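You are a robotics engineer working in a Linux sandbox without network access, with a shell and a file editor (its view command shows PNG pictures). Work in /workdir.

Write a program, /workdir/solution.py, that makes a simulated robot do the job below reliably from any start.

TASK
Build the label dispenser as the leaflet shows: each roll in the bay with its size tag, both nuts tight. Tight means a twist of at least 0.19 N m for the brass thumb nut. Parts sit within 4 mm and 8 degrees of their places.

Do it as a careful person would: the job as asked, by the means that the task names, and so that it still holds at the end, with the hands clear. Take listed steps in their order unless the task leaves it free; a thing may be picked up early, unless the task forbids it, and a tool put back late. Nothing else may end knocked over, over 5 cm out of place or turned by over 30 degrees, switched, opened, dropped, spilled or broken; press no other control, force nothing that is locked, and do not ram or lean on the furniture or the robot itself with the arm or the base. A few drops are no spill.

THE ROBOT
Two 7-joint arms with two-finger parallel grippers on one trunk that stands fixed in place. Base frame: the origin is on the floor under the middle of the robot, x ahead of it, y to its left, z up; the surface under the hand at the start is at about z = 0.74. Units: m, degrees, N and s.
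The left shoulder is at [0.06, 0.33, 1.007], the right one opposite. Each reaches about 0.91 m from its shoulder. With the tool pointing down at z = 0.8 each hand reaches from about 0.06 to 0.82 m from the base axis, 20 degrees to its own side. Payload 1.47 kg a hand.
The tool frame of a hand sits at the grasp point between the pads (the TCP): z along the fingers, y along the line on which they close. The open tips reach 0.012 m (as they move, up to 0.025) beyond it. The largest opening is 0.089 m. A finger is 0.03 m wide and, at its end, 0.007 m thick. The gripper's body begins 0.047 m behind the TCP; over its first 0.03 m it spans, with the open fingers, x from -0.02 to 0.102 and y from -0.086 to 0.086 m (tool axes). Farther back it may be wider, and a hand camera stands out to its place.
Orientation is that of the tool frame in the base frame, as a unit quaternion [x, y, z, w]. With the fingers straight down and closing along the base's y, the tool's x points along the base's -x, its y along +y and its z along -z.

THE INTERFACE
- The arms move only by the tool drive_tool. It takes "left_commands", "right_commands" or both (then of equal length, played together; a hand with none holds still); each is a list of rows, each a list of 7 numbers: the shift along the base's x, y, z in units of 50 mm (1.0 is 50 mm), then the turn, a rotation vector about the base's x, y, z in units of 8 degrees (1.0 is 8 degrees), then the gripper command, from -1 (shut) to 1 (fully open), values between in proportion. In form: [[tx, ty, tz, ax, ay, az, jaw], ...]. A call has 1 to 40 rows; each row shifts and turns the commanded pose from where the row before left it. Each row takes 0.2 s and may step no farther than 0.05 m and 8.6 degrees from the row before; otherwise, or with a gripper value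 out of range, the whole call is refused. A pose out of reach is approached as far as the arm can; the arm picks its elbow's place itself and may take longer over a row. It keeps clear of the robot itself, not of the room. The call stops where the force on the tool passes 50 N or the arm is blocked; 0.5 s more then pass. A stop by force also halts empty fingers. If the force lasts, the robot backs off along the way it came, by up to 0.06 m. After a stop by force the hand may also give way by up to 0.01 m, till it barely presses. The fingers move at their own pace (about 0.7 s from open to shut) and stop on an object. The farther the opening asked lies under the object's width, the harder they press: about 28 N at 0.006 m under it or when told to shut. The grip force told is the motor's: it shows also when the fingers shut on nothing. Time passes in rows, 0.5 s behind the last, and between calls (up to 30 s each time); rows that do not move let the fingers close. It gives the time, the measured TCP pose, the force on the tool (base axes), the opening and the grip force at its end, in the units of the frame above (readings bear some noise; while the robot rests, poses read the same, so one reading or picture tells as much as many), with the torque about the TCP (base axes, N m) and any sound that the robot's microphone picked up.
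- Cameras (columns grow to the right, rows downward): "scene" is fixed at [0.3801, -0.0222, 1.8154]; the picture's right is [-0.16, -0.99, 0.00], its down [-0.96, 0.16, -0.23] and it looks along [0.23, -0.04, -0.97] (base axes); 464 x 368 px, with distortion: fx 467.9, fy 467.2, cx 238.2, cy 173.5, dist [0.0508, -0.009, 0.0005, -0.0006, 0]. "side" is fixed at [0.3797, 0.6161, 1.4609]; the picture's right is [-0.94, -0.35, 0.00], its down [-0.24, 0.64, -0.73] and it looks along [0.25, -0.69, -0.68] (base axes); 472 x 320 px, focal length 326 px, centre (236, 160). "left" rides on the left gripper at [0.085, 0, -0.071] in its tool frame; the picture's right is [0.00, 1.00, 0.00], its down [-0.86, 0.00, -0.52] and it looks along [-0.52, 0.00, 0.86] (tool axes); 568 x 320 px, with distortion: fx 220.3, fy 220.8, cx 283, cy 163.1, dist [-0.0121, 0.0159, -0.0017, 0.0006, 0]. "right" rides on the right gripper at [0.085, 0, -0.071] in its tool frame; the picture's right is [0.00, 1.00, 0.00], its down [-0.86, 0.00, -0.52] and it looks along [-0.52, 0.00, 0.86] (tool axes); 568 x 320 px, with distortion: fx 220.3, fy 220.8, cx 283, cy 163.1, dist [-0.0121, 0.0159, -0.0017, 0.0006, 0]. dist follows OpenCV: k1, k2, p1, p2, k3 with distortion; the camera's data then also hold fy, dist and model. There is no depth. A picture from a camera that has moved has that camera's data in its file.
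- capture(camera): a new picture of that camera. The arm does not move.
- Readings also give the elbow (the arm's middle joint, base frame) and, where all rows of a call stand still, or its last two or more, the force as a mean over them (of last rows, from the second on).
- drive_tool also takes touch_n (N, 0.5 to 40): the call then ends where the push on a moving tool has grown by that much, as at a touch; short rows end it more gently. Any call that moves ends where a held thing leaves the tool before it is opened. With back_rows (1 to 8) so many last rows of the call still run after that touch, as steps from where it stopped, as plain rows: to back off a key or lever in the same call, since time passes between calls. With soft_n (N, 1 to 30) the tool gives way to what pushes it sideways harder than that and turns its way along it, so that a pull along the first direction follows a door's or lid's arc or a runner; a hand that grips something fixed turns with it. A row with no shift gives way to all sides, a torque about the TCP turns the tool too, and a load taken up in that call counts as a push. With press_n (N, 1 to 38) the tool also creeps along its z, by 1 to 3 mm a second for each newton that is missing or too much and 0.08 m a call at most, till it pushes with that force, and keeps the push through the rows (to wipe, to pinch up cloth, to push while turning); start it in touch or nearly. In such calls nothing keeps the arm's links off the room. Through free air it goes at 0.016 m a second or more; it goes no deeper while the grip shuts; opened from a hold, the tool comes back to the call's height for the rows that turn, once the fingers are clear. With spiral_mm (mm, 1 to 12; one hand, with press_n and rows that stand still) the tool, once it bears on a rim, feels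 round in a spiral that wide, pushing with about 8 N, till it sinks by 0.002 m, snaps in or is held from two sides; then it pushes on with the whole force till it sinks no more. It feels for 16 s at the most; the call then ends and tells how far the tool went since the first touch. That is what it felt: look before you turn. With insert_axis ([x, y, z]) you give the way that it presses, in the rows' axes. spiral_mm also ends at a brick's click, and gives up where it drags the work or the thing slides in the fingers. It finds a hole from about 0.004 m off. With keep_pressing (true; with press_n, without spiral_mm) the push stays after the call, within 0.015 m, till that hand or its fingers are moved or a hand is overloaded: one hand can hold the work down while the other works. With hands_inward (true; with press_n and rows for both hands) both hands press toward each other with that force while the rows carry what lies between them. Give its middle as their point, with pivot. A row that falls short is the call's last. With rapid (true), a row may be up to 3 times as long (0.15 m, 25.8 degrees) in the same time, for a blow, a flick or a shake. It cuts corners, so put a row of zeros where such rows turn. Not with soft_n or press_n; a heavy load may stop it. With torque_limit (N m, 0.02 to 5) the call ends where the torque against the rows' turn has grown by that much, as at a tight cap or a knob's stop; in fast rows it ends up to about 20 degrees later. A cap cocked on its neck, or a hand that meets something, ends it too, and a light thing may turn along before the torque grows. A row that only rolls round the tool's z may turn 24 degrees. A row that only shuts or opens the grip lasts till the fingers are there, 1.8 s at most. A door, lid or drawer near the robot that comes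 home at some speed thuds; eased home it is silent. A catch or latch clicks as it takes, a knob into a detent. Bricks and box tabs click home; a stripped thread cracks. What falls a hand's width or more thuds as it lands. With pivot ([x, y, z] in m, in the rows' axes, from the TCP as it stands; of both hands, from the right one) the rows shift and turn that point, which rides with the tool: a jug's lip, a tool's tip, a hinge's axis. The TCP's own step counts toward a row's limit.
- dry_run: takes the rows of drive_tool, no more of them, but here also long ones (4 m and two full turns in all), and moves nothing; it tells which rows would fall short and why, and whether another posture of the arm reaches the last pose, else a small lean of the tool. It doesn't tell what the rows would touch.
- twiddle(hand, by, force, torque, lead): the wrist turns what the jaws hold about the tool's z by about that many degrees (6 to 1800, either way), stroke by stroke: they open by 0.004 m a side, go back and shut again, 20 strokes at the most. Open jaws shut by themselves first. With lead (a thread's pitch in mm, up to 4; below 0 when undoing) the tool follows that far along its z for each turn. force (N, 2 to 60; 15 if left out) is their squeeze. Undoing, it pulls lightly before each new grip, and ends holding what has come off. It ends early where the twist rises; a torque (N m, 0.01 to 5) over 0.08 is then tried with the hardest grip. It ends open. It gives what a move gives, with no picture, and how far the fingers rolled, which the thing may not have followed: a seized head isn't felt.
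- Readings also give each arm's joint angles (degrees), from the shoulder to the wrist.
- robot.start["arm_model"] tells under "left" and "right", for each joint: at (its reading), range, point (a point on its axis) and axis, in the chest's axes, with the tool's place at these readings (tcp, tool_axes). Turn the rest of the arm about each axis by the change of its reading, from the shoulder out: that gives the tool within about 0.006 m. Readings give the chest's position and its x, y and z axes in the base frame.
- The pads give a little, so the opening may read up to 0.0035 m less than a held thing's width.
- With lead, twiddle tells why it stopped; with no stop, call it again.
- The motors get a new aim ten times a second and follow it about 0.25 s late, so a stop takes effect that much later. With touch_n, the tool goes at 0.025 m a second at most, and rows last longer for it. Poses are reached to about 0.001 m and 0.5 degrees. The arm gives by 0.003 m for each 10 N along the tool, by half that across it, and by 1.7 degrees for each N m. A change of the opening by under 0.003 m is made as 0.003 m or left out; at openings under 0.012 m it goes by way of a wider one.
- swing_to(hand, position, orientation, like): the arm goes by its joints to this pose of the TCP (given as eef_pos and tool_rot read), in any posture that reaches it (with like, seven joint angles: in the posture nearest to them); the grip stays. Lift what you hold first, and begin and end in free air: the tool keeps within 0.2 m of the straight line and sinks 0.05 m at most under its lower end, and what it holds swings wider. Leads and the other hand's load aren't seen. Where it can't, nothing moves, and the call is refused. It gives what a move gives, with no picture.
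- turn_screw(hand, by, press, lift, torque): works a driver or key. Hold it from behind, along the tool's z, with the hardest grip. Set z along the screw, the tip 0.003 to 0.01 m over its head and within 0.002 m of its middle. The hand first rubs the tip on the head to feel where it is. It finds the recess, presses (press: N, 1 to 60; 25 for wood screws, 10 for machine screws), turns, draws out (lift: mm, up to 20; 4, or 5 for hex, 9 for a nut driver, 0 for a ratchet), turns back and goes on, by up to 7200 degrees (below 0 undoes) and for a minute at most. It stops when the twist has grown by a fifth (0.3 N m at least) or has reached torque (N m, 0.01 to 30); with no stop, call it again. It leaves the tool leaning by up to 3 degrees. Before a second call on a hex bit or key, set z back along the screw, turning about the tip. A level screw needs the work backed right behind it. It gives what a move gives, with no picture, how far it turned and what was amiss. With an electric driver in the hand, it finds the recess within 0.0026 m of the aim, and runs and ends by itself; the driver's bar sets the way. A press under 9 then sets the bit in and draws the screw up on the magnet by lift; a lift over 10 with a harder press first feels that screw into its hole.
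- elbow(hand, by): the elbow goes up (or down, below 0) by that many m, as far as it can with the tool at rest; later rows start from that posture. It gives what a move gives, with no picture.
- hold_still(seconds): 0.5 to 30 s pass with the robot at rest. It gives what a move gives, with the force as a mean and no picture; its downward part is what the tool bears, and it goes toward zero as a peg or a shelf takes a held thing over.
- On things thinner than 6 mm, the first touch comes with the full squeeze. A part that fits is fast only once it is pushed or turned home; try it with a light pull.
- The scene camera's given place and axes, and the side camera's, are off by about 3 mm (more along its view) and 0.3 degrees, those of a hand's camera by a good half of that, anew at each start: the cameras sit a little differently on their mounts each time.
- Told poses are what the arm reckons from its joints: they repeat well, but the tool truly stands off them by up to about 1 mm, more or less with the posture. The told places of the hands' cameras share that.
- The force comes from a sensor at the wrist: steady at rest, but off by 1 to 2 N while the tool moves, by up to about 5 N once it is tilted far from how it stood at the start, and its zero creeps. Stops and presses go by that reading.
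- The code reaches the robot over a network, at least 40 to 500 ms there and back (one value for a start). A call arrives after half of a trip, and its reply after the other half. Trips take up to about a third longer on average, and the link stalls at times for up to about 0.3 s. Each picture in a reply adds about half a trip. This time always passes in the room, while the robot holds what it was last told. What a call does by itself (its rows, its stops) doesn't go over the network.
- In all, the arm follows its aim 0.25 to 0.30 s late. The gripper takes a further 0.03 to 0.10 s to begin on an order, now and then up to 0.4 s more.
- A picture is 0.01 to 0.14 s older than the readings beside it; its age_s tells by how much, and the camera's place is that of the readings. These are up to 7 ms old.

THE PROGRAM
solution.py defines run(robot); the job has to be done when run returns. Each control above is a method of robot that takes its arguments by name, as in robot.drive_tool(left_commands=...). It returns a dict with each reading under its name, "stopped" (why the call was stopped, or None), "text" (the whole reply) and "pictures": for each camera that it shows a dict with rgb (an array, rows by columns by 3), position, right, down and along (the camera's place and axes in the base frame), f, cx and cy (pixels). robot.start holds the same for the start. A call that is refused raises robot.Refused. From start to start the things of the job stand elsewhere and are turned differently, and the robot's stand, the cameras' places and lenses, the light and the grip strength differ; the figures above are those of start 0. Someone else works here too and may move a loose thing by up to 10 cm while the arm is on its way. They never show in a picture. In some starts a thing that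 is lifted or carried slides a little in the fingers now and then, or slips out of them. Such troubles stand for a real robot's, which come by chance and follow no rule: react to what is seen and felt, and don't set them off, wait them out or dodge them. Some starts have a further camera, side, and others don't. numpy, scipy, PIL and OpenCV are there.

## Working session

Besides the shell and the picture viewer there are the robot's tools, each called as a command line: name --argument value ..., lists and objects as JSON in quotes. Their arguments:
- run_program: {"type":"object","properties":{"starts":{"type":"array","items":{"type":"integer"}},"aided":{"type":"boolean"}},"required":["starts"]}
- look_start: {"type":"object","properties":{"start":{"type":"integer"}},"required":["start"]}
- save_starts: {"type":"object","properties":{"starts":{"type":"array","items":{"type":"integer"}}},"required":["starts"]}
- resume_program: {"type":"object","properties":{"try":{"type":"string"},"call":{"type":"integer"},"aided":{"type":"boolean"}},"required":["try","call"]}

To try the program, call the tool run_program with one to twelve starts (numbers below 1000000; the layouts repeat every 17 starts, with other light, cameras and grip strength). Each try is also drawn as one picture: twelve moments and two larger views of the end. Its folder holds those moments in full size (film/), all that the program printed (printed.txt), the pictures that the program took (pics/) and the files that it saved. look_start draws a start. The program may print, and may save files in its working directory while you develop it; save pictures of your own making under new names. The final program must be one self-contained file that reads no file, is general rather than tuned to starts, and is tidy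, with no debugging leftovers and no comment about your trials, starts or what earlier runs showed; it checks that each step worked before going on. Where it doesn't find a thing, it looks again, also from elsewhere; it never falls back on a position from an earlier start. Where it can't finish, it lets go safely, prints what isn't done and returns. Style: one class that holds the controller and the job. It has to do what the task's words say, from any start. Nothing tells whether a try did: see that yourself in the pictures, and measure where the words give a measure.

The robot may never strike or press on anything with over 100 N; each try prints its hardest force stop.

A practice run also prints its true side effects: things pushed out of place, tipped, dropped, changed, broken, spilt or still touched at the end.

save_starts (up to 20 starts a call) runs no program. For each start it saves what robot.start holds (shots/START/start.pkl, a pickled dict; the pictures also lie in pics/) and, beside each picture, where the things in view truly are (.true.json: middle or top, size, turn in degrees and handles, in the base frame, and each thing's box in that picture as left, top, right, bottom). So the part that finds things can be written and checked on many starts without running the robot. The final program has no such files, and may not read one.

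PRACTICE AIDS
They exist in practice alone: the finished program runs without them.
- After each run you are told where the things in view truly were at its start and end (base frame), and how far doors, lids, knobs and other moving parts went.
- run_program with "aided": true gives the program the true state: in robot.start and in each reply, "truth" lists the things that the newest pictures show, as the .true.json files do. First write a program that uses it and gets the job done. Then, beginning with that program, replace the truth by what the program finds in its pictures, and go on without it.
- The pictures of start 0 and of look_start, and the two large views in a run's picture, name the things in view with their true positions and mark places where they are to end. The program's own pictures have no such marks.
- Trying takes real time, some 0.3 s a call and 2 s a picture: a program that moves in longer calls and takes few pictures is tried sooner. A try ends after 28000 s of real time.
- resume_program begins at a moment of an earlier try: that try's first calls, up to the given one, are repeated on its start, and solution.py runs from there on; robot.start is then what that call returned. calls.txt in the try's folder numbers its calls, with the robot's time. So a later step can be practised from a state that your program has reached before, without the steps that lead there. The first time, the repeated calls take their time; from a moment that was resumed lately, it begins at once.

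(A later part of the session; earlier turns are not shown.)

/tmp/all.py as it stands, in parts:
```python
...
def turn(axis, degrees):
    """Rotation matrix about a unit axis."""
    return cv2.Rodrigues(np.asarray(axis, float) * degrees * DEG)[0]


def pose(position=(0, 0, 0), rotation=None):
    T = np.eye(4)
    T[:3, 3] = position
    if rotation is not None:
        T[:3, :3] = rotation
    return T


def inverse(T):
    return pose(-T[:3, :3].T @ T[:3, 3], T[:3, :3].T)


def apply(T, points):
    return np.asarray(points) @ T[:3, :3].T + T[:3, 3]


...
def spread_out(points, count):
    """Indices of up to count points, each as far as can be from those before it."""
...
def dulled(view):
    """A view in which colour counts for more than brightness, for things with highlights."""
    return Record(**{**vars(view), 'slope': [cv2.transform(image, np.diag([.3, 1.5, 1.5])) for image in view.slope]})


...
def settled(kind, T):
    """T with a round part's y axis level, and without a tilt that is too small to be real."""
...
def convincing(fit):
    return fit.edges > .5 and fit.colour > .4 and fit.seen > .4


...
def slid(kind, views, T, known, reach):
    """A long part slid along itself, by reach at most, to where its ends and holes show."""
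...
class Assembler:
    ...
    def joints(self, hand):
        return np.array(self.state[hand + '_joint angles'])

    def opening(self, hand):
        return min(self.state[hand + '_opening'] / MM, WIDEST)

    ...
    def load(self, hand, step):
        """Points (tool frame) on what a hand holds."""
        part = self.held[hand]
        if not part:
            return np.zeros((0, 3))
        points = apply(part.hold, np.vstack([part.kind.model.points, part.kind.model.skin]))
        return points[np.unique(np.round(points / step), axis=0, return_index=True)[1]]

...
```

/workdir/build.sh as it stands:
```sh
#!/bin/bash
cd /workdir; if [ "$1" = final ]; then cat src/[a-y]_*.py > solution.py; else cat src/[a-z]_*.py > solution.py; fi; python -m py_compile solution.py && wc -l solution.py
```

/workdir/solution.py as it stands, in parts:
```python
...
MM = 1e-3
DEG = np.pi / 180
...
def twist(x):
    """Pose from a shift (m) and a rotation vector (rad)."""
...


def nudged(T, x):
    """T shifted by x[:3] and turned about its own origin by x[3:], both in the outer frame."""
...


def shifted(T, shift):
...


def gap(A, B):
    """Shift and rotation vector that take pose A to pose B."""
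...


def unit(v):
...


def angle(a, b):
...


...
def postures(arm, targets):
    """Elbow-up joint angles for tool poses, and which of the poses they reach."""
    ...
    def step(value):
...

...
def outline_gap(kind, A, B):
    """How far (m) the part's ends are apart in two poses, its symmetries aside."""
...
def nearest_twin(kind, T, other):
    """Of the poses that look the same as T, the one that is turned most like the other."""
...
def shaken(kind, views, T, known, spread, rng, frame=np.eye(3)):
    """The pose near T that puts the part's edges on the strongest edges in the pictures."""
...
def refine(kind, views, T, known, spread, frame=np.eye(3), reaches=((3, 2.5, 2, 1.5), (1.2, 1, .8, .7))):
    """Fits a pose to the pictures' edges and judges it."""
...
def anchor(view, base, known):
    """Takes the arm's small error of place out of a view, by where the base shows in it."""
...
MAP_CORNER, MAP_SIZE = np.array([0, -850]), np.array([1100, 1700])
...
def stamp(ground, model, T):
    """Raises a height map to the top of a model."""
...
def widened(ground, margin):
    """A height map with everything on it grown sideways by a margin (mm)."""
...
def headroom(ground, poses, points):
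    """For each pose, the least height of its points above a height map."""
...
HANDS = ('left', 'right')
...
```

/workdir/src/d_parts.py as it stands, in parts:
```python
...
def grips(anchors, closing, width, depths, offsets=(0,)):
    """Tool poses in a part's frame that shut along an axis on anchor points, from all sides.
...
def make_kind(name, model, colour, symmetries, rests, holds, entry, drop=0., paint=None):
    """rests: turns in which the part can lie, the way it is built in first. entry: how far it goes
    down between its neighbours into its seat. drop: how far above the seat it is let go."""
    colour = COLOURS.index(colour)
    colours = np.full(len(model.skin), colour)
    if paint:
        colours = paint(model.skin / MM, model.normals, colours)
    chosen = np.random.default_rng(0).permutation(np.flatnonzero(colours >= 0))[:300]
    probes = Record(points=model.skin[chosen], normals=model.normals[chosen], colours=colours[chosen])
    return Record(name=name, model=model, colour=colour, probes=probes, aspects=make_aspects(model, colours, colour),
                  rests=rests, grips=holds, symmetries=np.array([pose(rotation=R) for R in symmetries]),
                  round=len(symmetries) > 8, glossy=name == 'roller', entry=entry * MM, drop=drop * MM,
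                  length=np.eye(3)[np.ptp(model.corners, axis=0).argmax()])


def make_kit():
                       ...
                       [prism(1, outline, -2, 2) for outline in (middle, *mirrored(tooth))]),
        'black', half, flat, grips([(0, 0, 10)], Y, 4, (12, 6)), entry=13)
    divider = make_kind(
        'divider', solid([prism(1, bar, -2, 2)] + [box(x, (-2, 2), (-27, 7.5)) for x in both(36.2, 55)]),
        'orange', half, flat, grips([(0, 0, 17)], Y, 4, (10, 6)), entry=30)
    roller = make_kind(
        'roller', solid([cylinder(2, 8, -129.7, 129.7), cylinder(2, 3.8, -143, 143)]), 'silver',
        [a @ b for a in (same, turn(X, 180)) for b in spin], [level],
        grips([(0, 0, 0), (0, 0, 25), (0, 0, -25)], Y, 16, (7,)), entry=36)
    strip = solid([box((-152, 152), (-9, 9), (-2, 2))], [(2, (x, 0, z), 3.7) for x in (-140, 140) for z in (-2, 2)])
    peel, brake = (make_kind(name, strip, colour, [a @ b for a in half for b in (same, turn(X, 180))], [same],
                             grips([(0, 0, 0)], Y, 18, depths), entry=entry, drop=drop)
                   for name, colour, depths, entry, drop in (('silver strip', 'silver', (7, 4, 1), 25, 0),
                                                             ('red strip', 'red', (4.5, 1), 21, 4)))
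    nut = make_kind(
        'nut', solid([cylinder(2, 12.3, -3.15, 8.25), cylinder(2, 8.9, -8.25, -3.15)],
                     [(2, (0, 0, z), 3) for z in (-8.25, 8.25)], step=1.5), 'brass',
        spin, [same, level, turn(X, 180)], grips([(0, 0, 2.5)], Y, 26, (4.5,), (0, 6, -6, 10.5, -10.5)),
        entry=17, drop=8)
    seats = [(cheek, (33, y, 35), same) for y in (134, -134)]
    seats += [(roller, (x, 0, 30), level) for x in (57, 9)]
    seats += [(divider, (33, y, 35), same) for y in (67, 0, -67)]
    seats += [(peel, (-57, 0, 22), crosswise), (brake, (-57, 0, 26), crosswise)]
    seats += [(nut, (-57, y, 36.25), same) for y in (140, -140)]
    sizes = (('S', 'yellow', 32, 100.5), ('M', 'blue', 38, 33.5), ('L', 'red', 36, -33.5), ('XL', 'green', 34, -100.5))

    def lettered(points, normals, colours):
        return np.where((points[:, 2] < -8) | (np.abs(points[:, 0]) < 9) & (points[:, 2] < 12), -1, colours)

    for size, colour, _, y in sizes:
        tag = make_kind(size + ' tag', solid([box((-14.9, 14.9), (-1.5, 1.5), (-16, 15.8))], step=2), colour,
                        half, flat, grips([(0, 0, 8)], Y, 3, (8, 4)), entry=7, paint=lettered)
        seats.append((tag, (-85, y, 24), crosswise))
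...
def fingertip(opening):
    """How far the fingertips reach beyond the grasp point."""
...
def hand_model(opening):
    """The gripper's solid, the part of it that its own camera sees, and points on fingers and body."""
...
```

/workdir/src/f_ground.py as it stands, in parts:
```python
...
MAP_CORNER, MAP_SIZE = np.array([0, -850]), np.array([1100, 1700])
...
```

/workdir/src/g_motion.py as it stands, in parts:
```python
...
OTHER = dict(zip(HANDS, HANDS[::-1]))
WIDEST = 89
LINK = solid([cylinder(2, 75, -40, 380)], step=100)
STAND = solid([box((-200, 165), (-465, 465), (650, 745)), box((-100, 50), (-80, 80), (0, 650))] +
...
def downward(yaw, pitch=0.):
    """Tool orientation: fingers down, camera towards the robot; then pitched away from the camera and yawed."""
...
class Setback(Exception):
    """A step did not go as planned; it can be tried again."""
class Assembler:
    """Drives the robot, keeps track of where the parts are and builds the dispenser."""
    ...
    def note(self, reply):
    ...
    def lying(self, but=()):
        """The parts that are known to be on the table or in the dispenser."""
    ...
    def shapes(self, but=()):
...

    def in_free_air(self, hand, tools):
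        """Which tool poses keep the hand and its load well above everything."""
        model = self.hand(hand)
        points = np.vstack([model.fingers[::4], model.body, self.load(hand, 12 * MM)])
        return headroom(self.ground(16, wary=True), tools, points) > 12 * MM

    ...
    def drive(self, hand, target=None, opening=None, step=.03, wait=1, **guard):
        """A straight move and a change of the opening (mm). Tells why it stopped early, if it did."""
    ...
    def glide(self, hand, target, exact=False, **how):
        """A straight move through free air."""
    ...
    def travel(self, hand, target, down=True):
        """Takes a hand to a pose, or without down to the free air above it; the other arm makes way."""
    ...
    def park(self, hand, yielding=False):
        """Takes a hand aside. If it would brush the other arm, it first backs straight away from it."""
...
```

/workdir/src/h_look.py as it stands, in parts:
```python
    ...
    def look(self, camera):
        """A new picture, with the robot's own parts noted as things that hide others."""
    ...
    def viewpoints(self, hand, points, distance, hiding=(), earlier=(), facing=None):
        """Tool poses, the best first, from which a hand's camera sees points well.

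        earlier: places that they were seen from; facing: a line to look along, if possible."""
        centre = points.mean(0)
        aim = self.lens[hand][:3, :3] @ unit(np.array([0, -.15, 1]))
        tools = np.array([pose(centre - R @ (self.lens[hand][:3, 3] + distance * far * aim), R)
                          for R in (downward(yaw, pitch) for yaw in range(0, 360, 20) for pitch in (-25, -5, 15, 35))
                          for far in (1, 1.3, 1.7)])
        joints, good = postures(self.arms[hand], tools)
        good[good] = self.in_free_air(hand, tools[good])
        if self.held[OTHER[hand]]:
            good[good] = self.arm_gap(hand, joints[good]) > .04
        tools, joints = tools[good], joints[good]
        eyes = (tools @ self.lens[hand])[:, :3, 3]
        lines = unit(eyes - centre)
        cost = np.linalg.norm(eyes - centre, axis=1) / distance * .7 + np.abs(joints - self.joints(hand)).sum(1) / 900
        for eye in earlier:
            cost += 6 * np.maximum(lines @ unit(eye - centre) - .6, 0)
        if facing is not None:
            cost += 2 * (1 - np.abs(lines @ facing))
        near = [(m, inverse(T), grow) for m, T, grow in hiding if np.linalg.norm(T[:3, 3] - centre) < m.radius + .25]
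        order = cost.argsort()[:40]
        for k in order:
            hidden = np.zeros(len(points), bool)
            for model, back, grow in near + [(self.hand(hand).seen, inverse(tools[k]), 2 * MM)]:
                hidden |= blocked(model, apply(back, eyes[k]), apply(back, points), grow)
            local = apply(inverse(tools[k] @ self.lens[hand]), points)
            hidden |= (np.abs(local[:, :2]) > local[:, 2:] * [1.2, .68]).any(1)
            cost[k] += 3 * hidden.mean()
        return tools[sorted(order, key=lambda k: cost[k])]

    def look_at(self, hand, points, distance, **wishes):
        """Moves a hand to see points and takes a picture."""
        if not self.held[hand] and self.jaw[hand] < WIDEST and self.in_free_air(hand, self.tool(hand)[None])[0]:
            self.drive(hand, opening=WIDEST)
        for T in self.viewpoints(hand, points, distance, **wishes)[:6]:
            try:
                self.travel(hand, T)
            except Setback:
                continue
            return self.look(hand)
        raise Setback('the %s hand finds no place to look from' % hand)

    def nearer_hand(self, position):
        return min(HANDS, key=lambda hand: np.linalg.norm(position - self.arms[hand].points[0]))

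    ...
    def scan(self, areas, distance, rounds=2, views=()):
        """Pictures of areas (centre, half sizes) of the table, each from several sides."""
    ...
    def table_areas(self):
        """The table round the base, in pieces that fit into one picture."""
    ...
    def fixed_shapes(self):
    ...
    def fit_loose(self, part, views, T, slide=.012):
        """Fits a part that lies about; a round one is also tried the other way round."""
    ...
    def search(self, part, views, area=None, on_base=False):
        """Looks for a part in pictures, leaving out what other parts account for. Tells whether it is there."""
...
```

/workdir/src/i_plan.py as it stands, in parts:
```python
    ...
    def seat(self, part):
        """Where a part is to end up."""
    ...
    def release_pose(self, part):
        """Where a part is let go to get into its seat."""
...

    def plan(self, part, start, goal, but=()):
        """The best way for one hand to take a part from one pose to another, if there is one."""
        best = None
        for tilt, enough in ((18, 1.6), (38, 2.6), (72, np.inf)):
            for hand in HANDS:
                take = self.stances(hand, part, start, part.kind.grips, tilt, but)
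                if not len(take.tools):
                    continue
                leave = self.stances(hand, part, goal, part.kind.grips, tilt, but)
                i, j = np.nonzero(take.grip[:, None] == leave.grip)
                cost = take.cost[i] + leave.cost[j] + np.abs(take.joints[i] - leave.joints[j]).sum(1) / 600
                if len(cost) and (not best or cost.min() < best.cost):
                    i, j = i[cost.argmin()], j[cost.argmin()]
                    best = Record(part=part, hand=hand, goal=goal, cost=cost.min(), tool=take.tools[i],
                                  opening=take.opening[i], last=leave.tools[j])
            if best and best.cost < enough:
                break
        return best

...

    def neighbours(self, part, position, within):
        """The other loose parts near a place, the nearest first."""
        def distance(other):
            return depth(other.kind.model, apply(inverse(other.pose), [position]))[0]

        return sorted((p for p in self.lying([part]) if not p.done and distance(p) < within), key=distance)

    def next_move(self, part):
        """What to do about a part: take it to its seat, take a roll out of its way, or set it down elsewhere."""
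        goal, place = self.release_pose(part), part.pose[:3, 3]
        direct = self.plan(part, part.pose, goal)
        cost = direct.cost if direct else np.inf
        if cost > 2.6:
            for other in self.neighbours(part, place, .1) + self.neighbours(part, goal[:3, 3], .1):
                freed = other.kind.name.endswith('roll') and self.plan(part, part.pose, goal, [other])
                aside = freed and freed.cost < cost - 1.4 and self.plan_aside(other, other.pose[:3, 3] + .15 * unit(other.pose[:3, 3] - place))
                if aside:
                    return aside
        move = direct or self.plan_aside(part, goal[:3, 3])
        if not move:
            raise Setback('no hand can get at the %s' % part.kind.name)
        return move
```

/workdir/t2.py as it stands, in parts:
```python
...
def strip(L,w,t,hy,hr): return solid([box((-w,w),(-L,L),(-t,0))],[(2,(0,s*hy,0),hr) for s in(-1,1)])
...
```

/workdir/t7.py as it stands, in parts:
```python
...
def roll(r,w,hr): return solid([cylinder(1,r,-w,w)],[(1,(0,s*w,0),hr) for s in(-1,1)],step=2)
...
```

View /workdir/v/a.png

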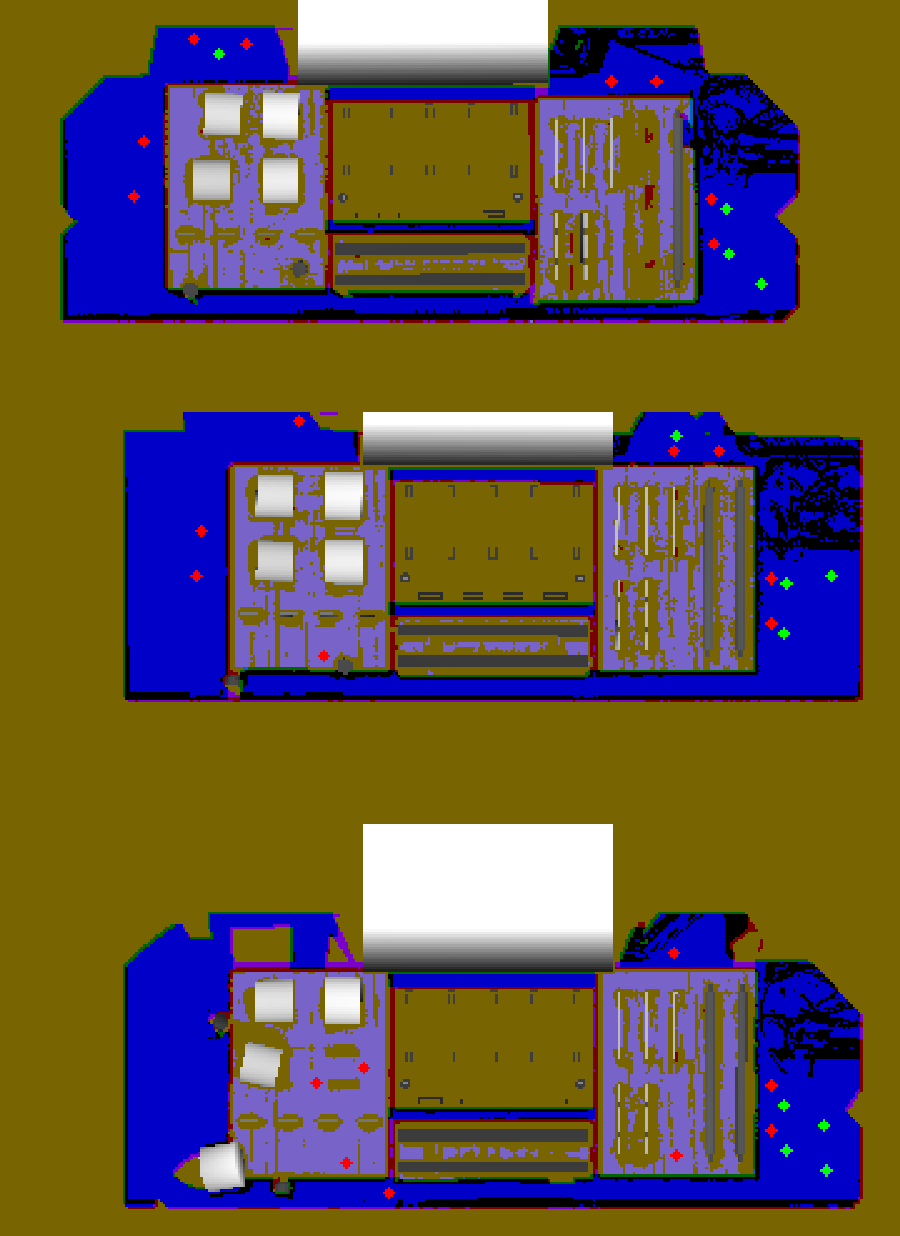

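```bash
cd /workdir && python - <<'E'
p='src/d_parts.py'; s=open(p).read()
s=s.replace("sizes = (('S', 'yellow', 32, 100.5), ('M', 'blue', 38, 33.5), ('L', 'red', 36, -33.5), ('XL', 'green', 34, -100.5))",
"sizes = (('XL', 'green', 34, -100.5), ('L', 'red', 36, -33.5), ('M', 'blue', 38, 33.5), ('S', 'yellow', 32, 100.5))")
s=s.replace("grips([(0, 0, 2.5)], Y, 26, (4.5,), (0, 6, -6, 10.5, -10.5))","grips([(0, 0, 2.5)], Y, 26, (4.5, 2), (0, 6, -6, 10.5, -10.5))")
open(p,'w').write(s)
p='src/i_plan.py'; s=open(p).read()
old=s[s.index('    def plan(self'):s.index('    def neighbours')]
new='''    def plan(self, part, start, goal, but=(), memo=None):
        """The best way for one hand to take a part from one pose to another, if there is one."""
        memo = {} if memo is None else memo

        def stances(hand, T, tilt):
            key = hand, T.tobytes(), tilt
            if key not in memo:
                memo[key] = self.stances(hand, part, T, part.kind.grips, tilt, but)
            return memo[key]

        best = None
        for tilt, enough in ((18, 1.6), (38, 2.6), (66, np.inf)):
            for hand in HANDS:
                take = stances(hand, start, tilt)
                if not len(take.tools):
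                    continue
                leave = stances(hand, goal, tilt)
                i, j = np.nonzero(take.grip[:, None] == leave.grip)
                cost = take.cost[i] + leave.cost[j] + np.abs(take.joints[i] - leave.joints[j]).sum(1) / 600
                if len(cost) and (not best or cost.min() < best.cost):
                    i, j = i[cost.argmin()], j[cost.argmin()]
                    best = Record(part=part, hand=hand, cost=cost.min(), tool=take.tools[i], opening=take.opening[i],
                                  goal=goal, last=leave.tools[j], seated=False)
            if best and best.cost < enough:
                break
        return best

    def clear_spots(self, part, near):
        """A few bare, level places beside the base and well away from all parts, the nearest first."""
        ground = self.ground(0, [part])[2::4, 2::4]
        level = cv2.morphologyEx(ground, cv2.MORPH_GRADIENT, np.ones((2, 2))) < MM
        room, apart = (4 * MM * cv2.distanceTransform(np.uint8(free), cv2.DIST_L2, 3)
                       for free in (level & (cv2.medianBlur(self.bare, 3) > 0), ground < self.table + .01))
        size = part.kind.model.radius
        i, j = np.nonzero((room > .45 * size + .008) & (apart > size + .012))
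        spots = np.c_[(np.c_[i, j] * 4 + 2 + MAP_CORNER) * MM, ground[i, j]]
        cost = np.linalg.norm(spots - near, axis=1) - 2 * np.minimum(apart[i, j], size + .05) - 3 * np.minimum(room[i, j], .035)
        cost[apply(inverse(self.base.pose), spots)[:, 0] > .09] = np.inf
        found = []
        while len(found) < 6 and np.isfinite(cost).any():
            found.append(spots[cost.argmin()])
            cost[np.linalg.norm(spots - found[-1], axis=1) < .07] = np.inf
        return found

    def plan_aside(self, part, near):
        """The best way to set a round part down at a clear spot from which it can go on to its seat."""
        kind, best, memo = part.kind, None, {}
        turns = [(kind.rests[0], 0)] + [(R, yaw) for R in kind.rests[:2] for yaw in range(0, 360, 90) if abs(R[2, 2]) < .5]
        for k, spot in enumerate(self.clear_spots(part, near) if kind.round else ()):
            for rest, yaw in turns:
                R = self.base.pose[:3, :3] @ turn(Z, yaw) @ rest
                goal = pose(spot - (kind.model.corners @ R[2]).min() * Z, R)
                first = self.plan(part, part.pose, goal, memo=memo)
                second = first and self.plan(part, goal, self.release_pose(part), memo=memo)
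                if second and (not best or first.cost + second.cost < best.total):
                    best, first.total = first, first.cost + second.cost
            if best and best.total < 3 + 2 * k:
                break
        return best

'''
s=s.replace(old,new)
s=s.replace("move = direct or self.plan_aside(part, goal[:3, 3])","move = direct or self.plan_aside(part, (place + goal[:3, 3]) / 2)")
open(p,'w').write(s)
# found.pkl order follows the old kit order
import pickle
for st in (4,9,15):
    fn='runs/013_start%d/found.pkl'%st; f=pickle.load(open(fn,'rb')); P=f['poses']
    f['poses']=P[:11]+P[11:15][::-1]+P[15:][::-1]; pickle.dump(f,open(fn,'wb'))
E
export OMP_NUM_THREADS=1 OPENBLAS_NUM_THREADS=1; python t35.py; python t34.py 0 1 2 8 12 | sed 's/.*XLta/XLta/'
```

```text
4 6s  chee:l0.8/16/14 chee:r0.2 roll:r0.4 roller? divi:r0.6/15/14 divi:r0.2 divi:r0.2 silv:r2.1/14/14 reds:l0.2 nut:r0.1 nut:l0.4 XLta:l0.5 Ltag:r0.3 Mtag:l0.4 Stag:l0.3 XLro:l0.9/14/14 Lrol:l0.4 Mrol:l0.3 Srol:l0.4
9 38s  chee:r0.7/15/14 chee:r0.2 roll:r0.4 roll:r0.3 divi:r0.2 divi:r0.1 divi:r0.1 silv:r1.7/14/14 reds:l0.2 nut:r0.1 nut:l0.7>(486 180) nut:l3.4/30/59 XLta:r0.8/15/14 Ltag:r0.3 Mtag:l0.4 Stag:r0.3 XLro:l6.9/59/59 Lrol:r0.6/14/14 Mrol:l1.0/0/14 Srol:l0.7/14/14
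15 15s  chee:r0.4 chee:r0.2 roll:r0.3 roll:r0.3 divi:r0.2 divi:r0.2 divi:r0.1 silv:l2.1/15/14 reds:l0.2 nut:l1.7/13/14 nut:r6.2/46/45 XLta:r0.5 Ltag:r0.3 Mtag:l0.4 Stag:r0.2 XLro:l0.8/14/14 Lrol:l0.8/12/0 Mrol:l0.3 Srol:l0.6
init 2.2988555431365967
XLta:r0.8/14 Ltag:r0.3 Mtag:l0.4 Stag:r0.3 XLro:l2.5/33 Lrol:r0.6/14 Mrol:l1.0/14 Srol:l0.7/14
XLta:r0.5 Ltag:r0.3 Mtag:l0.4 Stag:r0.2 XLro:l2.4/33 Lrol:r0.3 Mrol:l0.6/14 Srol:l0.4
XLta:l0.6 Ltag:r0.3 Mtag:l0.4 Stag:l0.3 XLro:l1.5/21 Lrol:l1.1/14 Mrol:l0.5/14 Srol:l0.4
XLta:r0.5 Ltag:r0.3 Mtag:l0.4 Stag:r0.2 XLro:l1.4/21 Lrol:r0.3 Mrol:l0.3 Srol:l0.4
XLta:l0.5 Ltag:l0.3 Mtag:l0.4 Stag:l0.3 XLro:l1.4/21 Lrol:l0.9/14 Mrol:l0.3 Srol:l0.4
```

```bash
cd /workdir && python - <<'E'
p='src/d_parts.py'; s=open(p).read()
s=s.replace("Y, 16, (7,)), entry=36)","Y, 16, (7,)), entry=40)").replace("entry=17, drop=8)","entry=9, drop=8)").replace("(4.5, 1), 21, 4)","(4.5, 1), 17, 4)")
s=s.replace('''rests: turns in which the part can lie, the way it is built in first. entry: how far it goes
    down between its neighbours into its seat. drop: how far above the seat it is let go."""''','''rests: turns in which the part can lie, the way it is built in first. entry: how far it is lowered
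    between its neighbours. drop: how far above its seat it is then let go."""''')
open(p,'w').write(s)
p='src/i_plan.py'; s=open(p).read()
s=s.replace('''                    best = Record(part=part, hand=hand, cost=cost.min(), tool=take.tools[i], opening=take.opening[i],
                                  goal=goal, last=leave.tools[j], seated=False)''','''                    grip = part.kind.grips.poses[take.grip[i]]
                    best = Record(part=part, hand=hand, cost=cost.min(), grip=grip, aside=False,
                                  start=take.tools[i] @ inverse(grip), goal=leave.tools[j] @ inverse(grip),
                                  openings=(take.opening[i], leave.opening[j]))''')
s=s.replace("best, first.total = first, first.cost + second.cost","best, first.total, first.aside = first, first.cost + second.cost, True")
old=s[s.index('    def next_move'):]
new='''    def make_room(self, roll, place):
        """The move that takes a roll further from a place."""
        return self.plan_aside(roll, roll.pose[:3, 3] + .15 * unit(roll.pose[:3, 3] - place))

    def next_move(self, part):
        """What to do about a part: take it to its seat, take a roll out of its way, or set it down elsewhere."""
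        goal, place = self.release_pose(part), part.pose[:3, 3]
        move = self.plan(part, part.pose, goal)
        cost = move.cost if move else np.inf
        if cost > 2.6:
            for other in self.neighbours(part, place, .1) + self.neighbours(part, goal[:3, 3], .1):
                freed = other.kind.name.endswith('roll') and self.plan(part, part.pose, goal, [other])
                aside = freed and freed.cost < cost - 1.4 and self.make_room(other, place)
                if aside:
                    return aside
        aside = cost > 4 and self.plan_aside(part, (place + goal[:3, 3]) / 2)
        if aside and aside.total + 1 < cost:
            return aside
        if not move:
            raise Setback('no hand can get at the %s' % part.kind.name)
        return move
'''
s=s.replace(old,new)
open(p,'w').write(s)
E
cat > src/j_act.py <<'E'

    # ------------------------------------------------------------ finding a part again

    def outline(self, part):
        corners = part.kind.model.corners
        return apply(part.pose, corners[spread_out(corners, 8)])

    def close_views(self, part, count=2, earlier=()):
        """Pictures of a part from several sides."""
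        hand, views = self.nearer_hand(part.pose[:3, 3]), []
        for _ in range(count):
            views.append(self.look_at(hand, self.outline(part), .135 + .5 * part.kind.model.radius, hiding=self.shapes([part]),
                                      earlier=[view.pose[:3, 3] for view in (*earlier, *views)]))
        return views

    def fit_closely(self, part, views):
        """Fits a part near its noted pose. One that is too small to tell from afar is tried in all ways to lie."""
        kind, guesses = part.kind, [part.pose]
        if kind.round and kind.model.radius < .02:
            place = self.fit_loose(part, views, part.pose).pose[:3, 3]
            guesses += [pose(place)] + [pose(place, turn(Z, yaw) @ kind.rests[1]) for yaw in range(0, 180, 20)]
        return max((self.fit_loose(part, views, T) for T in guesses), key=lambda fit: fit.quality)

    def locate(self, part):
        """Looks closely at a part. If it is not where it was, searches round that place and then the whole table."""
        views = []
        for attempt in range(4):
            if part.pose is not None:
                close = self.close_views(part, earlier=views[-2:] if attempt else ())
                fit = self.fit_closely(part, close)
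                if convincing(fit):
                    part.pose = fit.pose
                    return close
                views += close
                area = np.r_[part.pose[:2, 3], self.table + .02], (.16, .16)
                if self.search(part, views, area, on_base=True):
                    continue
                views += self.scan([area], .27, 3, views)
                if self.search(part, views, area, on_base=True):
                    continue
            views += self.scan(self.table_areas() + [(apply(self.base.pose, .02 * Z), (.1, .15))], .24, 2, views)
            self.search(part, views, on_base=True)
        raise Setback('the %s is nowhere to be seen' % part.kind.name)

    def review(self, part, views):
        """Makes sure that the loose parts round a part are still where they were."""
        for other in self.neighbours(part, part.pose[:3, 3], .1):
            fit = self.fit_loose(other, views, other.pose)
            if fit.seen > .9 and (not convincing(fit) or np.linalg.norm(gap(other.pose, fit.pose)[:3]) > .005):
                self.locate(other)

    # ------------------------------------------------------------ taking and leaving

    def lower(self, hand, target, force=4.5):
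        """Goes down to a pose by feel. Tells how far short of it the hand has touched something."""
        last = shifted(target, .006 * Z)
        if self.tool(hand)[2, 3] < last[2, 3] + .003 or not self.drive(hand, last, step=.004, wait=0, touch_n=force):
            self.drive(hand, target, step=.0015, wait=0, touch_n=force)
        return self.tool(hand)[2, 3] - target[2, 3]

    def rise(self, hand, height):
        """Draws a hand straight up, gently at first."""
        stopped = self.drive(hand, shifted(self.tool(hand), height * Z), step=.005, wait=0, touch_n=14)
        if stopped:
            raise Setback(stopped)

    def gripping(self, hand, part):
        width = part.kind.grips.width
        return max(width - 5, 1.2) < self.opening(hand) < width + 2.5

    def check_hold(self, hand):
        if not self.gripping(hand, self.held[hand]):
            raise Setback('the %s has slipped out of the fingers' % self.held[hand].kind.name)

    def pick(self, move, views):
        """Takes a part, after a last look from above it."""
        hand, part, kind = move.hand, move.part, move.part.kind
        self.travel(hand, move.start @ move.grip, down=False)
        self.drive(hand, opening=move.openings[0], wait=2)
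        view = self.look(hand)
        fit = self.fit_loose(part, views + [view], part.pose)
        last = judge(kind, [view], fit.pose, self.shapes([part]) + self.fixed_shapes())
        if last.seen > .15 and last.quality < .15 or outline_gap(kind, fit.pose, part.pose) > .012:
            raise Setback('the %s has been moved' % kind.name)
        move.start = nearest_twin(kind, settled(kind, fit.pose), move.start)
        target = move.start @ move.grip
        self.glide(hand, shifted(target, (self.tool(hand) - target)[2, 3] * Z), exact=True)
        if self.lower(hand, target) > 2.5 * MM:
            self.failed.append(target)
            raise Setback('the fingers touch something on the way to the %s' % kind.name)
        hold = inverse(move.grip)
        hold[[0, 2], 3] = (inverse(self.tool(hand)) @ move.start)[[0, 2], 3]
        self.drive(hand, opening=0)
        if not self.gripping(hand, part):
            self.failed.append(target)
            self.drive(hand, opening=move.openings[0])
            raise Setback('the fingers miss the %s' % kind.name)
        self.held[hand], part.hold = part, hold
        self.rise(hand, .03)
        self.check_hold(hand)

    def watch(self, hand):
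        """Takes the free hand to where it sees the side of what a hand holds. Tells which cameras see that now."""
        part = self.held[hand]
        hiding = self.shapes() + [(self.hand(hand).whole, self.tool(hand), 0)]
        try:
            self.turn_to(OTHER[hand], self.outline(part), .17 + .4 * part.kind.model.radius, hiding=hiding,
                         facing=self.tool(hand)[:3, 1])
        except Setback:
            return [hand]
        return HANDS

    def steady_views(self, cameras):
        """Pictures whose places are corrected by the base."""
        views = [self.look(camera) for camera in cameras]
        parts = [(p.kind.model, p.pose, 1.5 * MM) for p in self.parts if p.pose is not None]
        for view in views:
            anchor(view, self.base, parts)
        return views

    def measure_hold(self, hand, cameras):
        """Finds how a part really sits in the fingers. Tells how far that is from what was thought."""
        self.check_hold(hand)
        part, tool, views = self.held[hand], self.tool(hand), self.steady_views(cameras)
        kind, frame = part.kind, tool[:3, :3]
        known = self.shapes() + self.fixed_shapes()
        views = [dulled(view) for view in views] if kind.glossy else views
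        spread = np.array([1.5 * MM, .7 * MM, 1.5 * MM, .2 * DEG, 1.5 * DEG, .2 * DEG])
        best = refine(kind, views, part.pose, known, spread, frame, ((2, 1.5, 1.2), (1, .8, .7)))
        for shift, swing in ((2, 2), (5, 5), (8, 14)):
            T = shaken(kind, views, part.pose, known, [shift * MM, 0, shift * MM, 0, swing * DEG, 0], self.rng, frame)
            fit = refine(kind, views, T, known, spread, frame)
            if kind.model.radius > .1:
                fit = refine(kind, views, slid(kind, views, fit.pose, known, 3 * shift * MM), known, spread, frame)
            if fit.edges > best.edges + .04 and fit.colour > best.colour - .05:
                best = fit
        if best.edges < .35:
            return 0
        error = gap(part.pose, best.pose)
        pitch = error[3:] @ frame[:, 1]
        if abs(pitch) * kind.model.radius < MM:
            error[3:] -= pitch * frame[:, 1]
        part.pose = nudged(part.pose, error)
        part.hold = inverse(tool) @ part.pose
        return np.linalg.norm(error[:3]) + np.linalg.norm(error[3:]) * kind.model.radius

    def let_go(self, hand, opening):
        part = self.held[hand]
        self.held[hand] = part.hold = None
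        self.drive(hand, opening=opening, wait=2)

    def set_down(self, hand, goal, opening):
        """Lowers a held part till it rests, and leaves it there."""
        part = self.held[hand]
        self.travel(hand, goal @ inverse(part.hold), down=False)
        self.check_hold(hand)
        self.lower(hand, shifted(goal, -.012 * Z) @ inverse(part.hold), 3.5)
        self.let_go(hand, opening)
        self.rise(hand, .03)

    def insert(self, hand, goal, opening):
        """Lowers a held part into its seat and leaves it there. Tells which cameras see it."""
        part = self.held[hand]

        def tool(height):
            return shifted(goal, height * Z) @ inverse(part.hold)

        hover = part.kind.entry + .005
        self.travel(hand, tool(hover), down=False)
        self.check_hold(hand)
        if self.lower(hand, tool(hover + .004)) > 2 * MM:
            self.rise(hand, .02)
        cameras = self.watch(hand)
        for attempt in range(6):
            for _ in range(3):
                change = self.measure_hold(hand, cameras)
                self.glide(hand, tool(max(hover, part.pose[2, 3] - goal[2, 3])), exact=True, step=.01)
                if change < 2 * MM:
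                    break
            aside = attempt // 2 * .6 * MM * turn(Z, 137 * attempt) @ X
            self.glide(hand, shifted(tool(hover), aside), exact=True, step=.01)
            if self.lower(hand, shifted(tool(-1.5 * MM), aside), 4.5 + attempt / 2) < 4 * MM:
                self.let_go(hand, opening)
                self.rise(hand, .04)
                return cameras
            self.check_hold(hand)
            self.rise(hand, goal[2, 3] + hover + .006 - part.pose[2, 3])
        raise Setback('the %s does not go into its seat' % part.kind.name)

    def carry(self, move, views):
        """Makes a planned move. A part that won't go where it should is put back where it came from."""
        hand, part = move.hand, move.part
        try:
            self.pick(move, views)
            return (self.set_down if move.aside else self.insert)(hand, move.goal, move.openings[1])
        except Setback:
            if self.held[hand] and self.gripping(hand, part):
                self.set_down(hand, move.start, move.openings[0])
            raise

    def recover(self):
        """Opens the hands after a setback, low down if one still holds something, and draws them clear."""
        for hand, part in self.held.items():
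            if part:
                if self.gripping(hand, part):
                    self.lower(hand, shifted(self.tool(hand), -.3 * Z))
                self.let_go(hand, min(max(part.kind.grips.width + 12, 20), WIDEST))
                part.pose = shifted(part.pose, (self.table + .025 - part.pose[2, 3]) * Z)
            if not self.in_free_air(hand, self.tool(hand)[None])[0]:
                self.drive(hand, shifted(self.tool(hand), .05 * Z), step=.01)
E
cat > src/k_job.py <<'E'

    # ------------------------------------------------------------ the job

    def persist(self, step, *arguments, tries=8):
        """Does a step, starting it afresh after each setback."""
        for attempt in range(tries):
            try:
                return step(*arguments)
            except Setback as reason:
                print('Setback: %s.' % reason)
                self.recover()
                if attempt == tries - 1:
                    raise

    def sits(self, part, views, place):
        """Whether the pictures show a part in its place. Notes its pose if they show it at all."""
        swing = min(4 * DEG, 1.5 * MM / part.kind.model.radius)
        fit = self.fit(part, views, nearest_twin(part.kind, place, part.pose), np.array([MM] * 3 + [swing] * 3))
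        if not convincing(fit):
            return False
        part.pose = fit.pose
        error = gap(nearest_twin(part.kind, place, fit.pose), fit.pose)
        return np.linalg.norm(error[:3]) < 3.2 * MM and np.linalg.norm(error[3:]) < 6 * DEG

    def place(self, part):
        """Gets a part into its seat, in as many moves as that takes."""
        goal = shifted(self.seat(part), part.kind.drop * part.kind.threaded * Z)
        for _ in range(7):
            views = self.locate(part)
            if np.linalg.norm(gap(part.pose, goal)[:3]) < .01 and self.sits(part, views, goal):
                return
            self.review(part, views)
            move = self.next_move(part)
            if move.part is not part:
                views = self.locate(move.part)
            cameras = self.carry(move, views)
            if not move.aside and self.sits(part, self.steady_views(cameras), goal):
                return
        raise Setback('the %s does not stay in its seat' % part.kind.name)

    def tighten(self, nut):
        """Runs a nut down its stud and tries its twist."""
        seat, grips = self.seat(nut), nut.kind.grips
        hand = self.nearer_hand(seat[:3, 3])
        centre = np.r_[seat[:2, 3], np.clip(nut.pose[2, 3], seat[2, 3] + 2 * MM, seat[2, 3] + nut.kind.drop)]
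        tools = np.array([pose(centre + (fingertip(grips.width) - 1) * MM * Z, self.base.pose[:3, :3] @ downward(yaw))
                          for yaw in range(0, 360, 15)])
        self.clear_sweep(nut, tools)
        self.park(OTHER[hand])
        joints, reached = postures(self.arms[hand], tools[::12])
        start = tools[::12][(np.abs(joints[:, 6]) + 999 * ~reached).argmin()]
        self.travel(hand, start, down=False)
        self.drive(hand, opening=grips.width + 12, wait=2)
        self.glide(hand, shifted(start, (self.tool(hand) - start)[2, 3] * Z), exact=True)
        if self.lower(hand, start) > 2.5 * MM:
            raise Setback('the fingers touch something on the way to the nut')
        for _ in range(5):
            reply = self.note(self.robot.twiddle(hand=hand, by=1080, force=15, torque=TWIST, lead=PITCH))
            if 'twist' in (reply['stopped'] or '') or self.tool(hand)[2, 3] < start[2, 3] - nut.kind.drop - MM:
                break
        self.glide(hand, shifted(self.tool(hand), (start - self.tool(hand))[:3, 3] * [1, 1, 0]), step=.002)
        self.drive(hand, opening=0)
        rows = [[0, 0, 0, 0, 0, -1 / 8, -1]] * 25
        tight = self.gripping(hand, nut) and self.note(self.robot.drive_tool(
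            **{hand + '_commands': rows}, torque_limit=TWIST))['stopped'] and abs(self.state[hand + '_torque'][2]) > .8 * TWIST
        self.drive(hand, opening=grips.width + 12, wait=2)
        self.rise(hand, .04)
        nut.pose = seat
        if not self.sits(nut, self.close_views(nut), seat):
            self.locate(nut)
            raise Setback('the nut is not down on the strips')
        if not tight:
            raise Setback('the nut is not tight yet')

    def clear_sweep(self, nut, tools):
        """Takes rolls away that the hand would meet as it turns through some poses."""
        model = hand_model(nut.kind.grips.width + 14)
        for other in self.neighbours(nut, tools[0, :3, 3], .11):
            ground = np.zeros(MAP_SIZE, np.float32)
            stamp(ground, other.kind.model, other.pose)
            if headroom(widened(ground, 5), tools, np.vstack([model.fingers, model.body])).min() < .012:
                views = self.locate(other)
                move = self.make_room(other, tools[0, :3, 3])
                if move:
                    self.carry(move, views)
                    self.locate(other)

    def work(self):
        try:
            self.persist(self.survey, tries=3)
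            for part in self.parts:
                self.persist(self.place, part)
                if part.kind.threaded:
                    self.persist(self.tighten, part, tries=4)
                part.done = True
        except Setback:
            pass
        for hand in HANDS:
            try:
                self.persist(self.park, hand, tries=2)
            except Setback:
                print('The %s hand could not be taken aside.' % hand)
        left = [part.kind.name for part in self.parts if not part.done]
        print('Not done: %s.' % ', '.join(left) if left else 'The dispenser is built.')
E
python - <<'E'
p='/workdir/src/d_parts.py'; s=open(p).read()
s=s.replace("glossy=name == 'roller', entry=entry * MM, drop=drop * MM,\n                  length","glossy=name == 'roller', threaded=name == 'nut',\n                  entry=entry * MM, drop=drop * MM, length")
open(p,'w').write(s)
p='/workdir/src/g_motion.py'; s=open(p).read()
s=s.replace("WIDEST = 89\n","WIDEST = 89  # mm between the open fingers\nTWIST = .26  # N m on a tight nut\nPITCH = 1.  # mm\n")
open(p,'w').write(s)
p='/workdir/src/h_look.py'; s=open(p).read()
old=s[s.index('    def look_at('):s.index('    def nearer_hand')]
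new='''    def turn_to(self, hand, points, distance, **wishes):
        """Moves a hand to where its camera sees points."""
        for T in self.viewpoints(hand, points, distance, **wishes)[:6]:
            try:
                self.travel(hand, T)
            except Setback:
                continue
            if self.jaw[hand] < WIDEST:
                self.drive(hand, opening=WIDEST)
            return
        raise Setback('the %s hand finds no place to look from' % hand)

    def look_at(self, hand, points, distance, **wishes):
        self.turn_to(hand, points, distance, **wishes)
        return self.look(hand)

'''
s=s.replace(old,new)
s=s.replace('''        good[good] = self.in_free_air(hand, tools[good])
''','''        good[good] = self.in_free_air(hand, tools[good], WIDEST)
''')
s=s.replace("[(self.hand(hand).seen, inverse(tools[k]), 2 * MM)]","[(hand_model(WIDEST).seen, inverse(tools[k]), 2 * MM)]")
open(p,'w').write(s)
p='/workdir/src/g_motion.py'; s=open(p).read()
s=s.replace('''    def in_free_air(self, hand, tools):
        """Which tool poses keep the hand and its load well above everything."""
        model = self.hand(hand)
        points = np.vstack([model.fingers[::4], model.body, self.load(hand, 12 * MM)])
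''','''    def in_free_air(self, hand, tools):
        """Which tool poses keep the hand, as it is or opened, and its load well above everything."""
        models = [self.hand(hand)] + [hand_model(WIDEST)] * (not self.held[hand])
        points = np.vstack([m.fingers[::4] for m in models] + [models[-1].body, self.load(hand, 12 * MM)])
''')
open(p,'w').write(s)
p='/workdir/src/h_look.py'; s=open(p).read()
s=s.replace("self.in_free_air(hand, tools[good], WIDEST)","self.in_free_air(hand, tools[good])")
open(p,'w').write(s)
E
cat > src/z_dev.py <<'E'


# ---- dev only
import pickle as _pk, time as _tm, traceback as _tb, copy as _cp
_shots=[]; _log=open('log.txt','w'); _calls=[0]; _A=[None]; _snaps=[]
np.set_printoptions(suppress=True,precision=1,linewidth=200)
def LOG(*a): print('c%-4d p%-3d t%4.0f cpu%4.0f'%(_calls[0],len(_shots),_A[0].state['time_s'] if _A[0] else 0,_tm.process_time()),*a,file=_log,flush=True)
def _g(A,B):
    e=gap(A,B); return '%s mm %s deg'%(e[:3]*1000,e[3:]/DEG)
def _f(f): return 'e%.2f c%.2f s%.1f'%(f.edges,f.colour,f.seen)
class _Robot:
    def __init__(s,r): s.r=r; s.start=r.start; s.Refused=r.Refused
    def __getattr__(s,n):
        def f(**k):
            _calls[0]+=1
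            try: x=getattr(s.r,n)(**k)
            except s.r.Refused as e: LOG('   REFUSED',n,e); raise
            if x.get('stopped') or n=='twiddle':
                h=k.get('hand') or ('left' if 'left_commands' in k else 'right')
                LOG('     stop',n,h,str(x['stopped'])[:70],'z%.1f'%(x[h+'_eef_pos'][2]*1000-740),'F',np.array(x[h+'_wrist_force']),'T',x[h+'_torque'],'w%.1f'%(x[h+'_opening']*1000))
            return x
        return f
_mv=make_view
def make_view(picture,cast=(0,0)):
    v=_mv(picture,cast); v.picture=picture; return v
def _wrap(name,after=None,before=None):
    old=getattr(Assembler,name)
    def f(self,*a,**k):
        b=before(self,*a,**k) if before else None
        r=old(self,*a,**k)
        if after: after(self,r,b,*a,**k)
        return r
    setattr(Assembler,name,f)
def _snap(self):
    return dict(base=self.base.pose,table=self.table,mount=dict(self.mount),cast=dict(self.cast),lens=self.lens,jaw=dict(self.jaw),parts=[(p.pose,p.hold,p.done) for p in self.parts],held={h:p and [q is p for q in self.parts].index(True) for h,p in self.held.items()},call=_calls[0])
def _look(self,v,b,camera):
    v.index=len(_shots); pic=dict(v.picture); del v.picture; pic['rgb']=cv2.imencode('.png',np.asarray(pic['rgb'],np.uint8))[1]
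    _shots.append(dict(pic,cam=camera,cast=self.cast[camera],snap=_snap(self),tools={h:self.tool(h) for h in HANDS},joints={h:self.joints(h) for h in HANDS},openings={h:self.opening(h) for h in HANDS}))
_wrap('look',_look)
_wrap('calibrate',lambda s,r,b,*a: LOG('base',s.base.pose[:3,3]*1000,'%.2f'%(gap(np.eye(4),s.base.pose)[5]/DEG)))
_wrap('search',lambda s,r,b,p,v,*a,**k: (not r or len(a)) and LOG('  search',p.kind.name,r,r and p.pose[:3,3]*1000))
_wrap('survey',lambda s,r,b: LOG('survey done',len(s.lying())))
def _place(s,p):
    LOG('=====',[q is p for q in s.parts].index(True),p.kind.name); _snaps.append(dict(_snap(s),wood=s.wood.copy(),bare=s.bare.copy()))
_wrap('place',None,_place)
_wrap('fit_closely',lambda s,r,b,p,v: LOG('  locate',p.kind.name,_f(r),r.pose[:3,3]*1000,'axis',r.pose[:3,2]*10,'moved %.1f'%(outline_gap(p.kind,r.pose,p.pose)*1000)))
_wrap('next_move',lambda s,m,b,p: LOG('  plan',m.part.kind.name,m.hand,'%.1f'%m.cost,'tilt %d/%d'%tuple(angle((T@m.grip)[:3,2],-Z) for T in(m.start,m.goal)),m.openings[0],m.openings[1],'ASIDE %s'%(m.goal[:3,3]*1000) if m.aside else ''))
_last={}
_j=judge
def judge(*a):
    _last['fit']=_j(*a); return _last['fit']
_wrap('pick',lambda s,r,b,m,v: LOG('  picked w%.1f'%s.opening(m.hand),'hover',_f(_last['fit']),_g(b,m.start)),lambda s,m,v: m.start)
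_wrap('watch',lambda s,r,b,h: len(r)<2 and LOG('  NO WATCHER'))
_wrap('measure_hold',lambda s,r,b,h,c: LOG('  hold %.1f'%(r*1000),_g(b,s.held[h].pose)),lambda s,h,c: s.held[h].pose)
_wrap('lower',lambda s,r,b,h,*a: r>.001 and LOG('   lower short %.1f'%(r*1000),'F',np.array(s.state[h+'_wrist_force'])))
_wrap('sits',lambda s,r,b,p,v,T: LOG('  sits',r,_f(_last['fit']),_g(nearest_twin(p.kind,T,_last['fit'].pose),_last['fit'].pose)))
_wrap('recover',None,lambda s: LOG('  SETBACK',_tb.format_exc().strip().split('\n')[-1],'|',_f(_last['fit']) if _last else ''))
def run(robot):
    a=_A[0]=Assembler(_Robot(robot)); t0=_tm.time()
    try:
        try: _dev(a)
        except Exception: LOG(_tb.format_exc()); print('CRASH')
    finally:
        LOG('end wall %.0f'%(_tm.time()-t0))
        _pk.dump({k:v for k,v in robot.start.items()},open('start.pkl','wb')); _pk.dump(_shots,open('shots.pkl','wb')); _pk.dump(_snaps+[dict(_snap(a),wood=a.wood,bare=a.bare)],open('snaps.pkl','wb'))
def _dev(a): a.work()
E
./build.sh && python -m pyflakes solution.py 2>/dev/null | head
```

```text
1897 solution.py
```

run_program --starts '[5]'

```text
start 5: the program ran to its end; ended at 966 s after 611 calls; force stops 0; side effects: none; picture: runs/014_start5/film.png
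truly, at the start (base frame, m): dispenser base middle [0.5, 0.0, 0.762], turned -90.0 degrees; notched cheek middle [0.385, -0.2, 0.775], turned -90.0 degrees; notched cheek middle [0.385, -0.245, 0.775], turned -90.0 degrees; roll divider middle [0.535, -0.2, 0.775], turned -90.0 degrees; roll divider middle [0.535, -0.245, 0.775], turned -90.0 degrees; roll divider middle [0.535, -0.29, 0.775], turned -90.0 degrees; bed roller middle [0.46, -0.345, 0.764], turned 0.0 degrees; bed roller middle [0.46, -0.395, 0.764], turned 0.0 degrees; small size roll middle [0.47, 0.35, 0.78], turned -90.0 degrees; small size tag middle [0.385, 0.263, 0.764], turned -90.0 degrees; medium size roll middle [0.575, 0.24, 0.786], turned -90.0 degrees; medium size tag middle [0.385, 0.391, 0.764], turned -90.0 degrees; large size roll middle [0.47, 0.24, 0.784], turned -90.0 degrees; large size tag middle [0.385, 0.199, 0.764], turned -90.0 degrees; extra large size roll middle [0.575, 0.35, 0.782], turned -90.0 degrees; extra large size tag middle [0.385, 0.327, 0.764], turned -90.0 degrees
truly, at the end (base frame, m): dispenser base middle [0.5, 0.0, 0.762], turned -90.0 degrees; notched cheek middle [0.532, 0.134, 0.775], turned -90.0 degrees; notched cheek middle [0.533, -0.134, 0.775], turned -90.0 degrees; roll divider middle [0.534, 0.067, 0.775], turned -90.0 degrees; roll divider middle [0.533, -0.067, 0.775], turned -90.0 degrees; roll divider middle [0.534, 0.0, 0.775], turned -90.0 degrees; bed roller middle [0.509, 0.001, 0.77], turned 90.0 degrees; bed roller middle [0.557, 0.0, 0.77], turned 90.0 degrees; small size roll middle [0.47, 0.35, 0.78], turned -90.0 degrees; small size tag middle [0.385, 0.263, 0.764], turned -90.0 degrees; medium size roll middle [0.575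, 0.24, 0.786], turned -90.0 degrees; medium size tag middle [0.385, 0.391, 0.764], turned -90.0 degrees; large size roll middle [0.47, 0.24, 0.784], turned -90.0 degrees; large size tag middle [0.385, 0.199, 0.764], turned -90.0 degrees; extra large size roll middle [0.575, 0.35, 0.782], turned -90.0 degrees; extra large size tag middle [0.385, 0.327, 0.764], turned -90.0 degrees
Setback: the fingers miss the red strip.
Setback: the fingers miss the red strip.
Setback: the fingers miss the red strip.
Setback: the fingers miss the red strip.
Setback: the fingers miss the red strip.
Setback: the fingers miss the red strip.
Setback: the fingers miss the red strip.
Setback: the fingers miss the red strip.
Not done: red strip, nut, nut, XL tag, L tag, M tag, S tag, XL roll, L roll, M roll, S roll.
```

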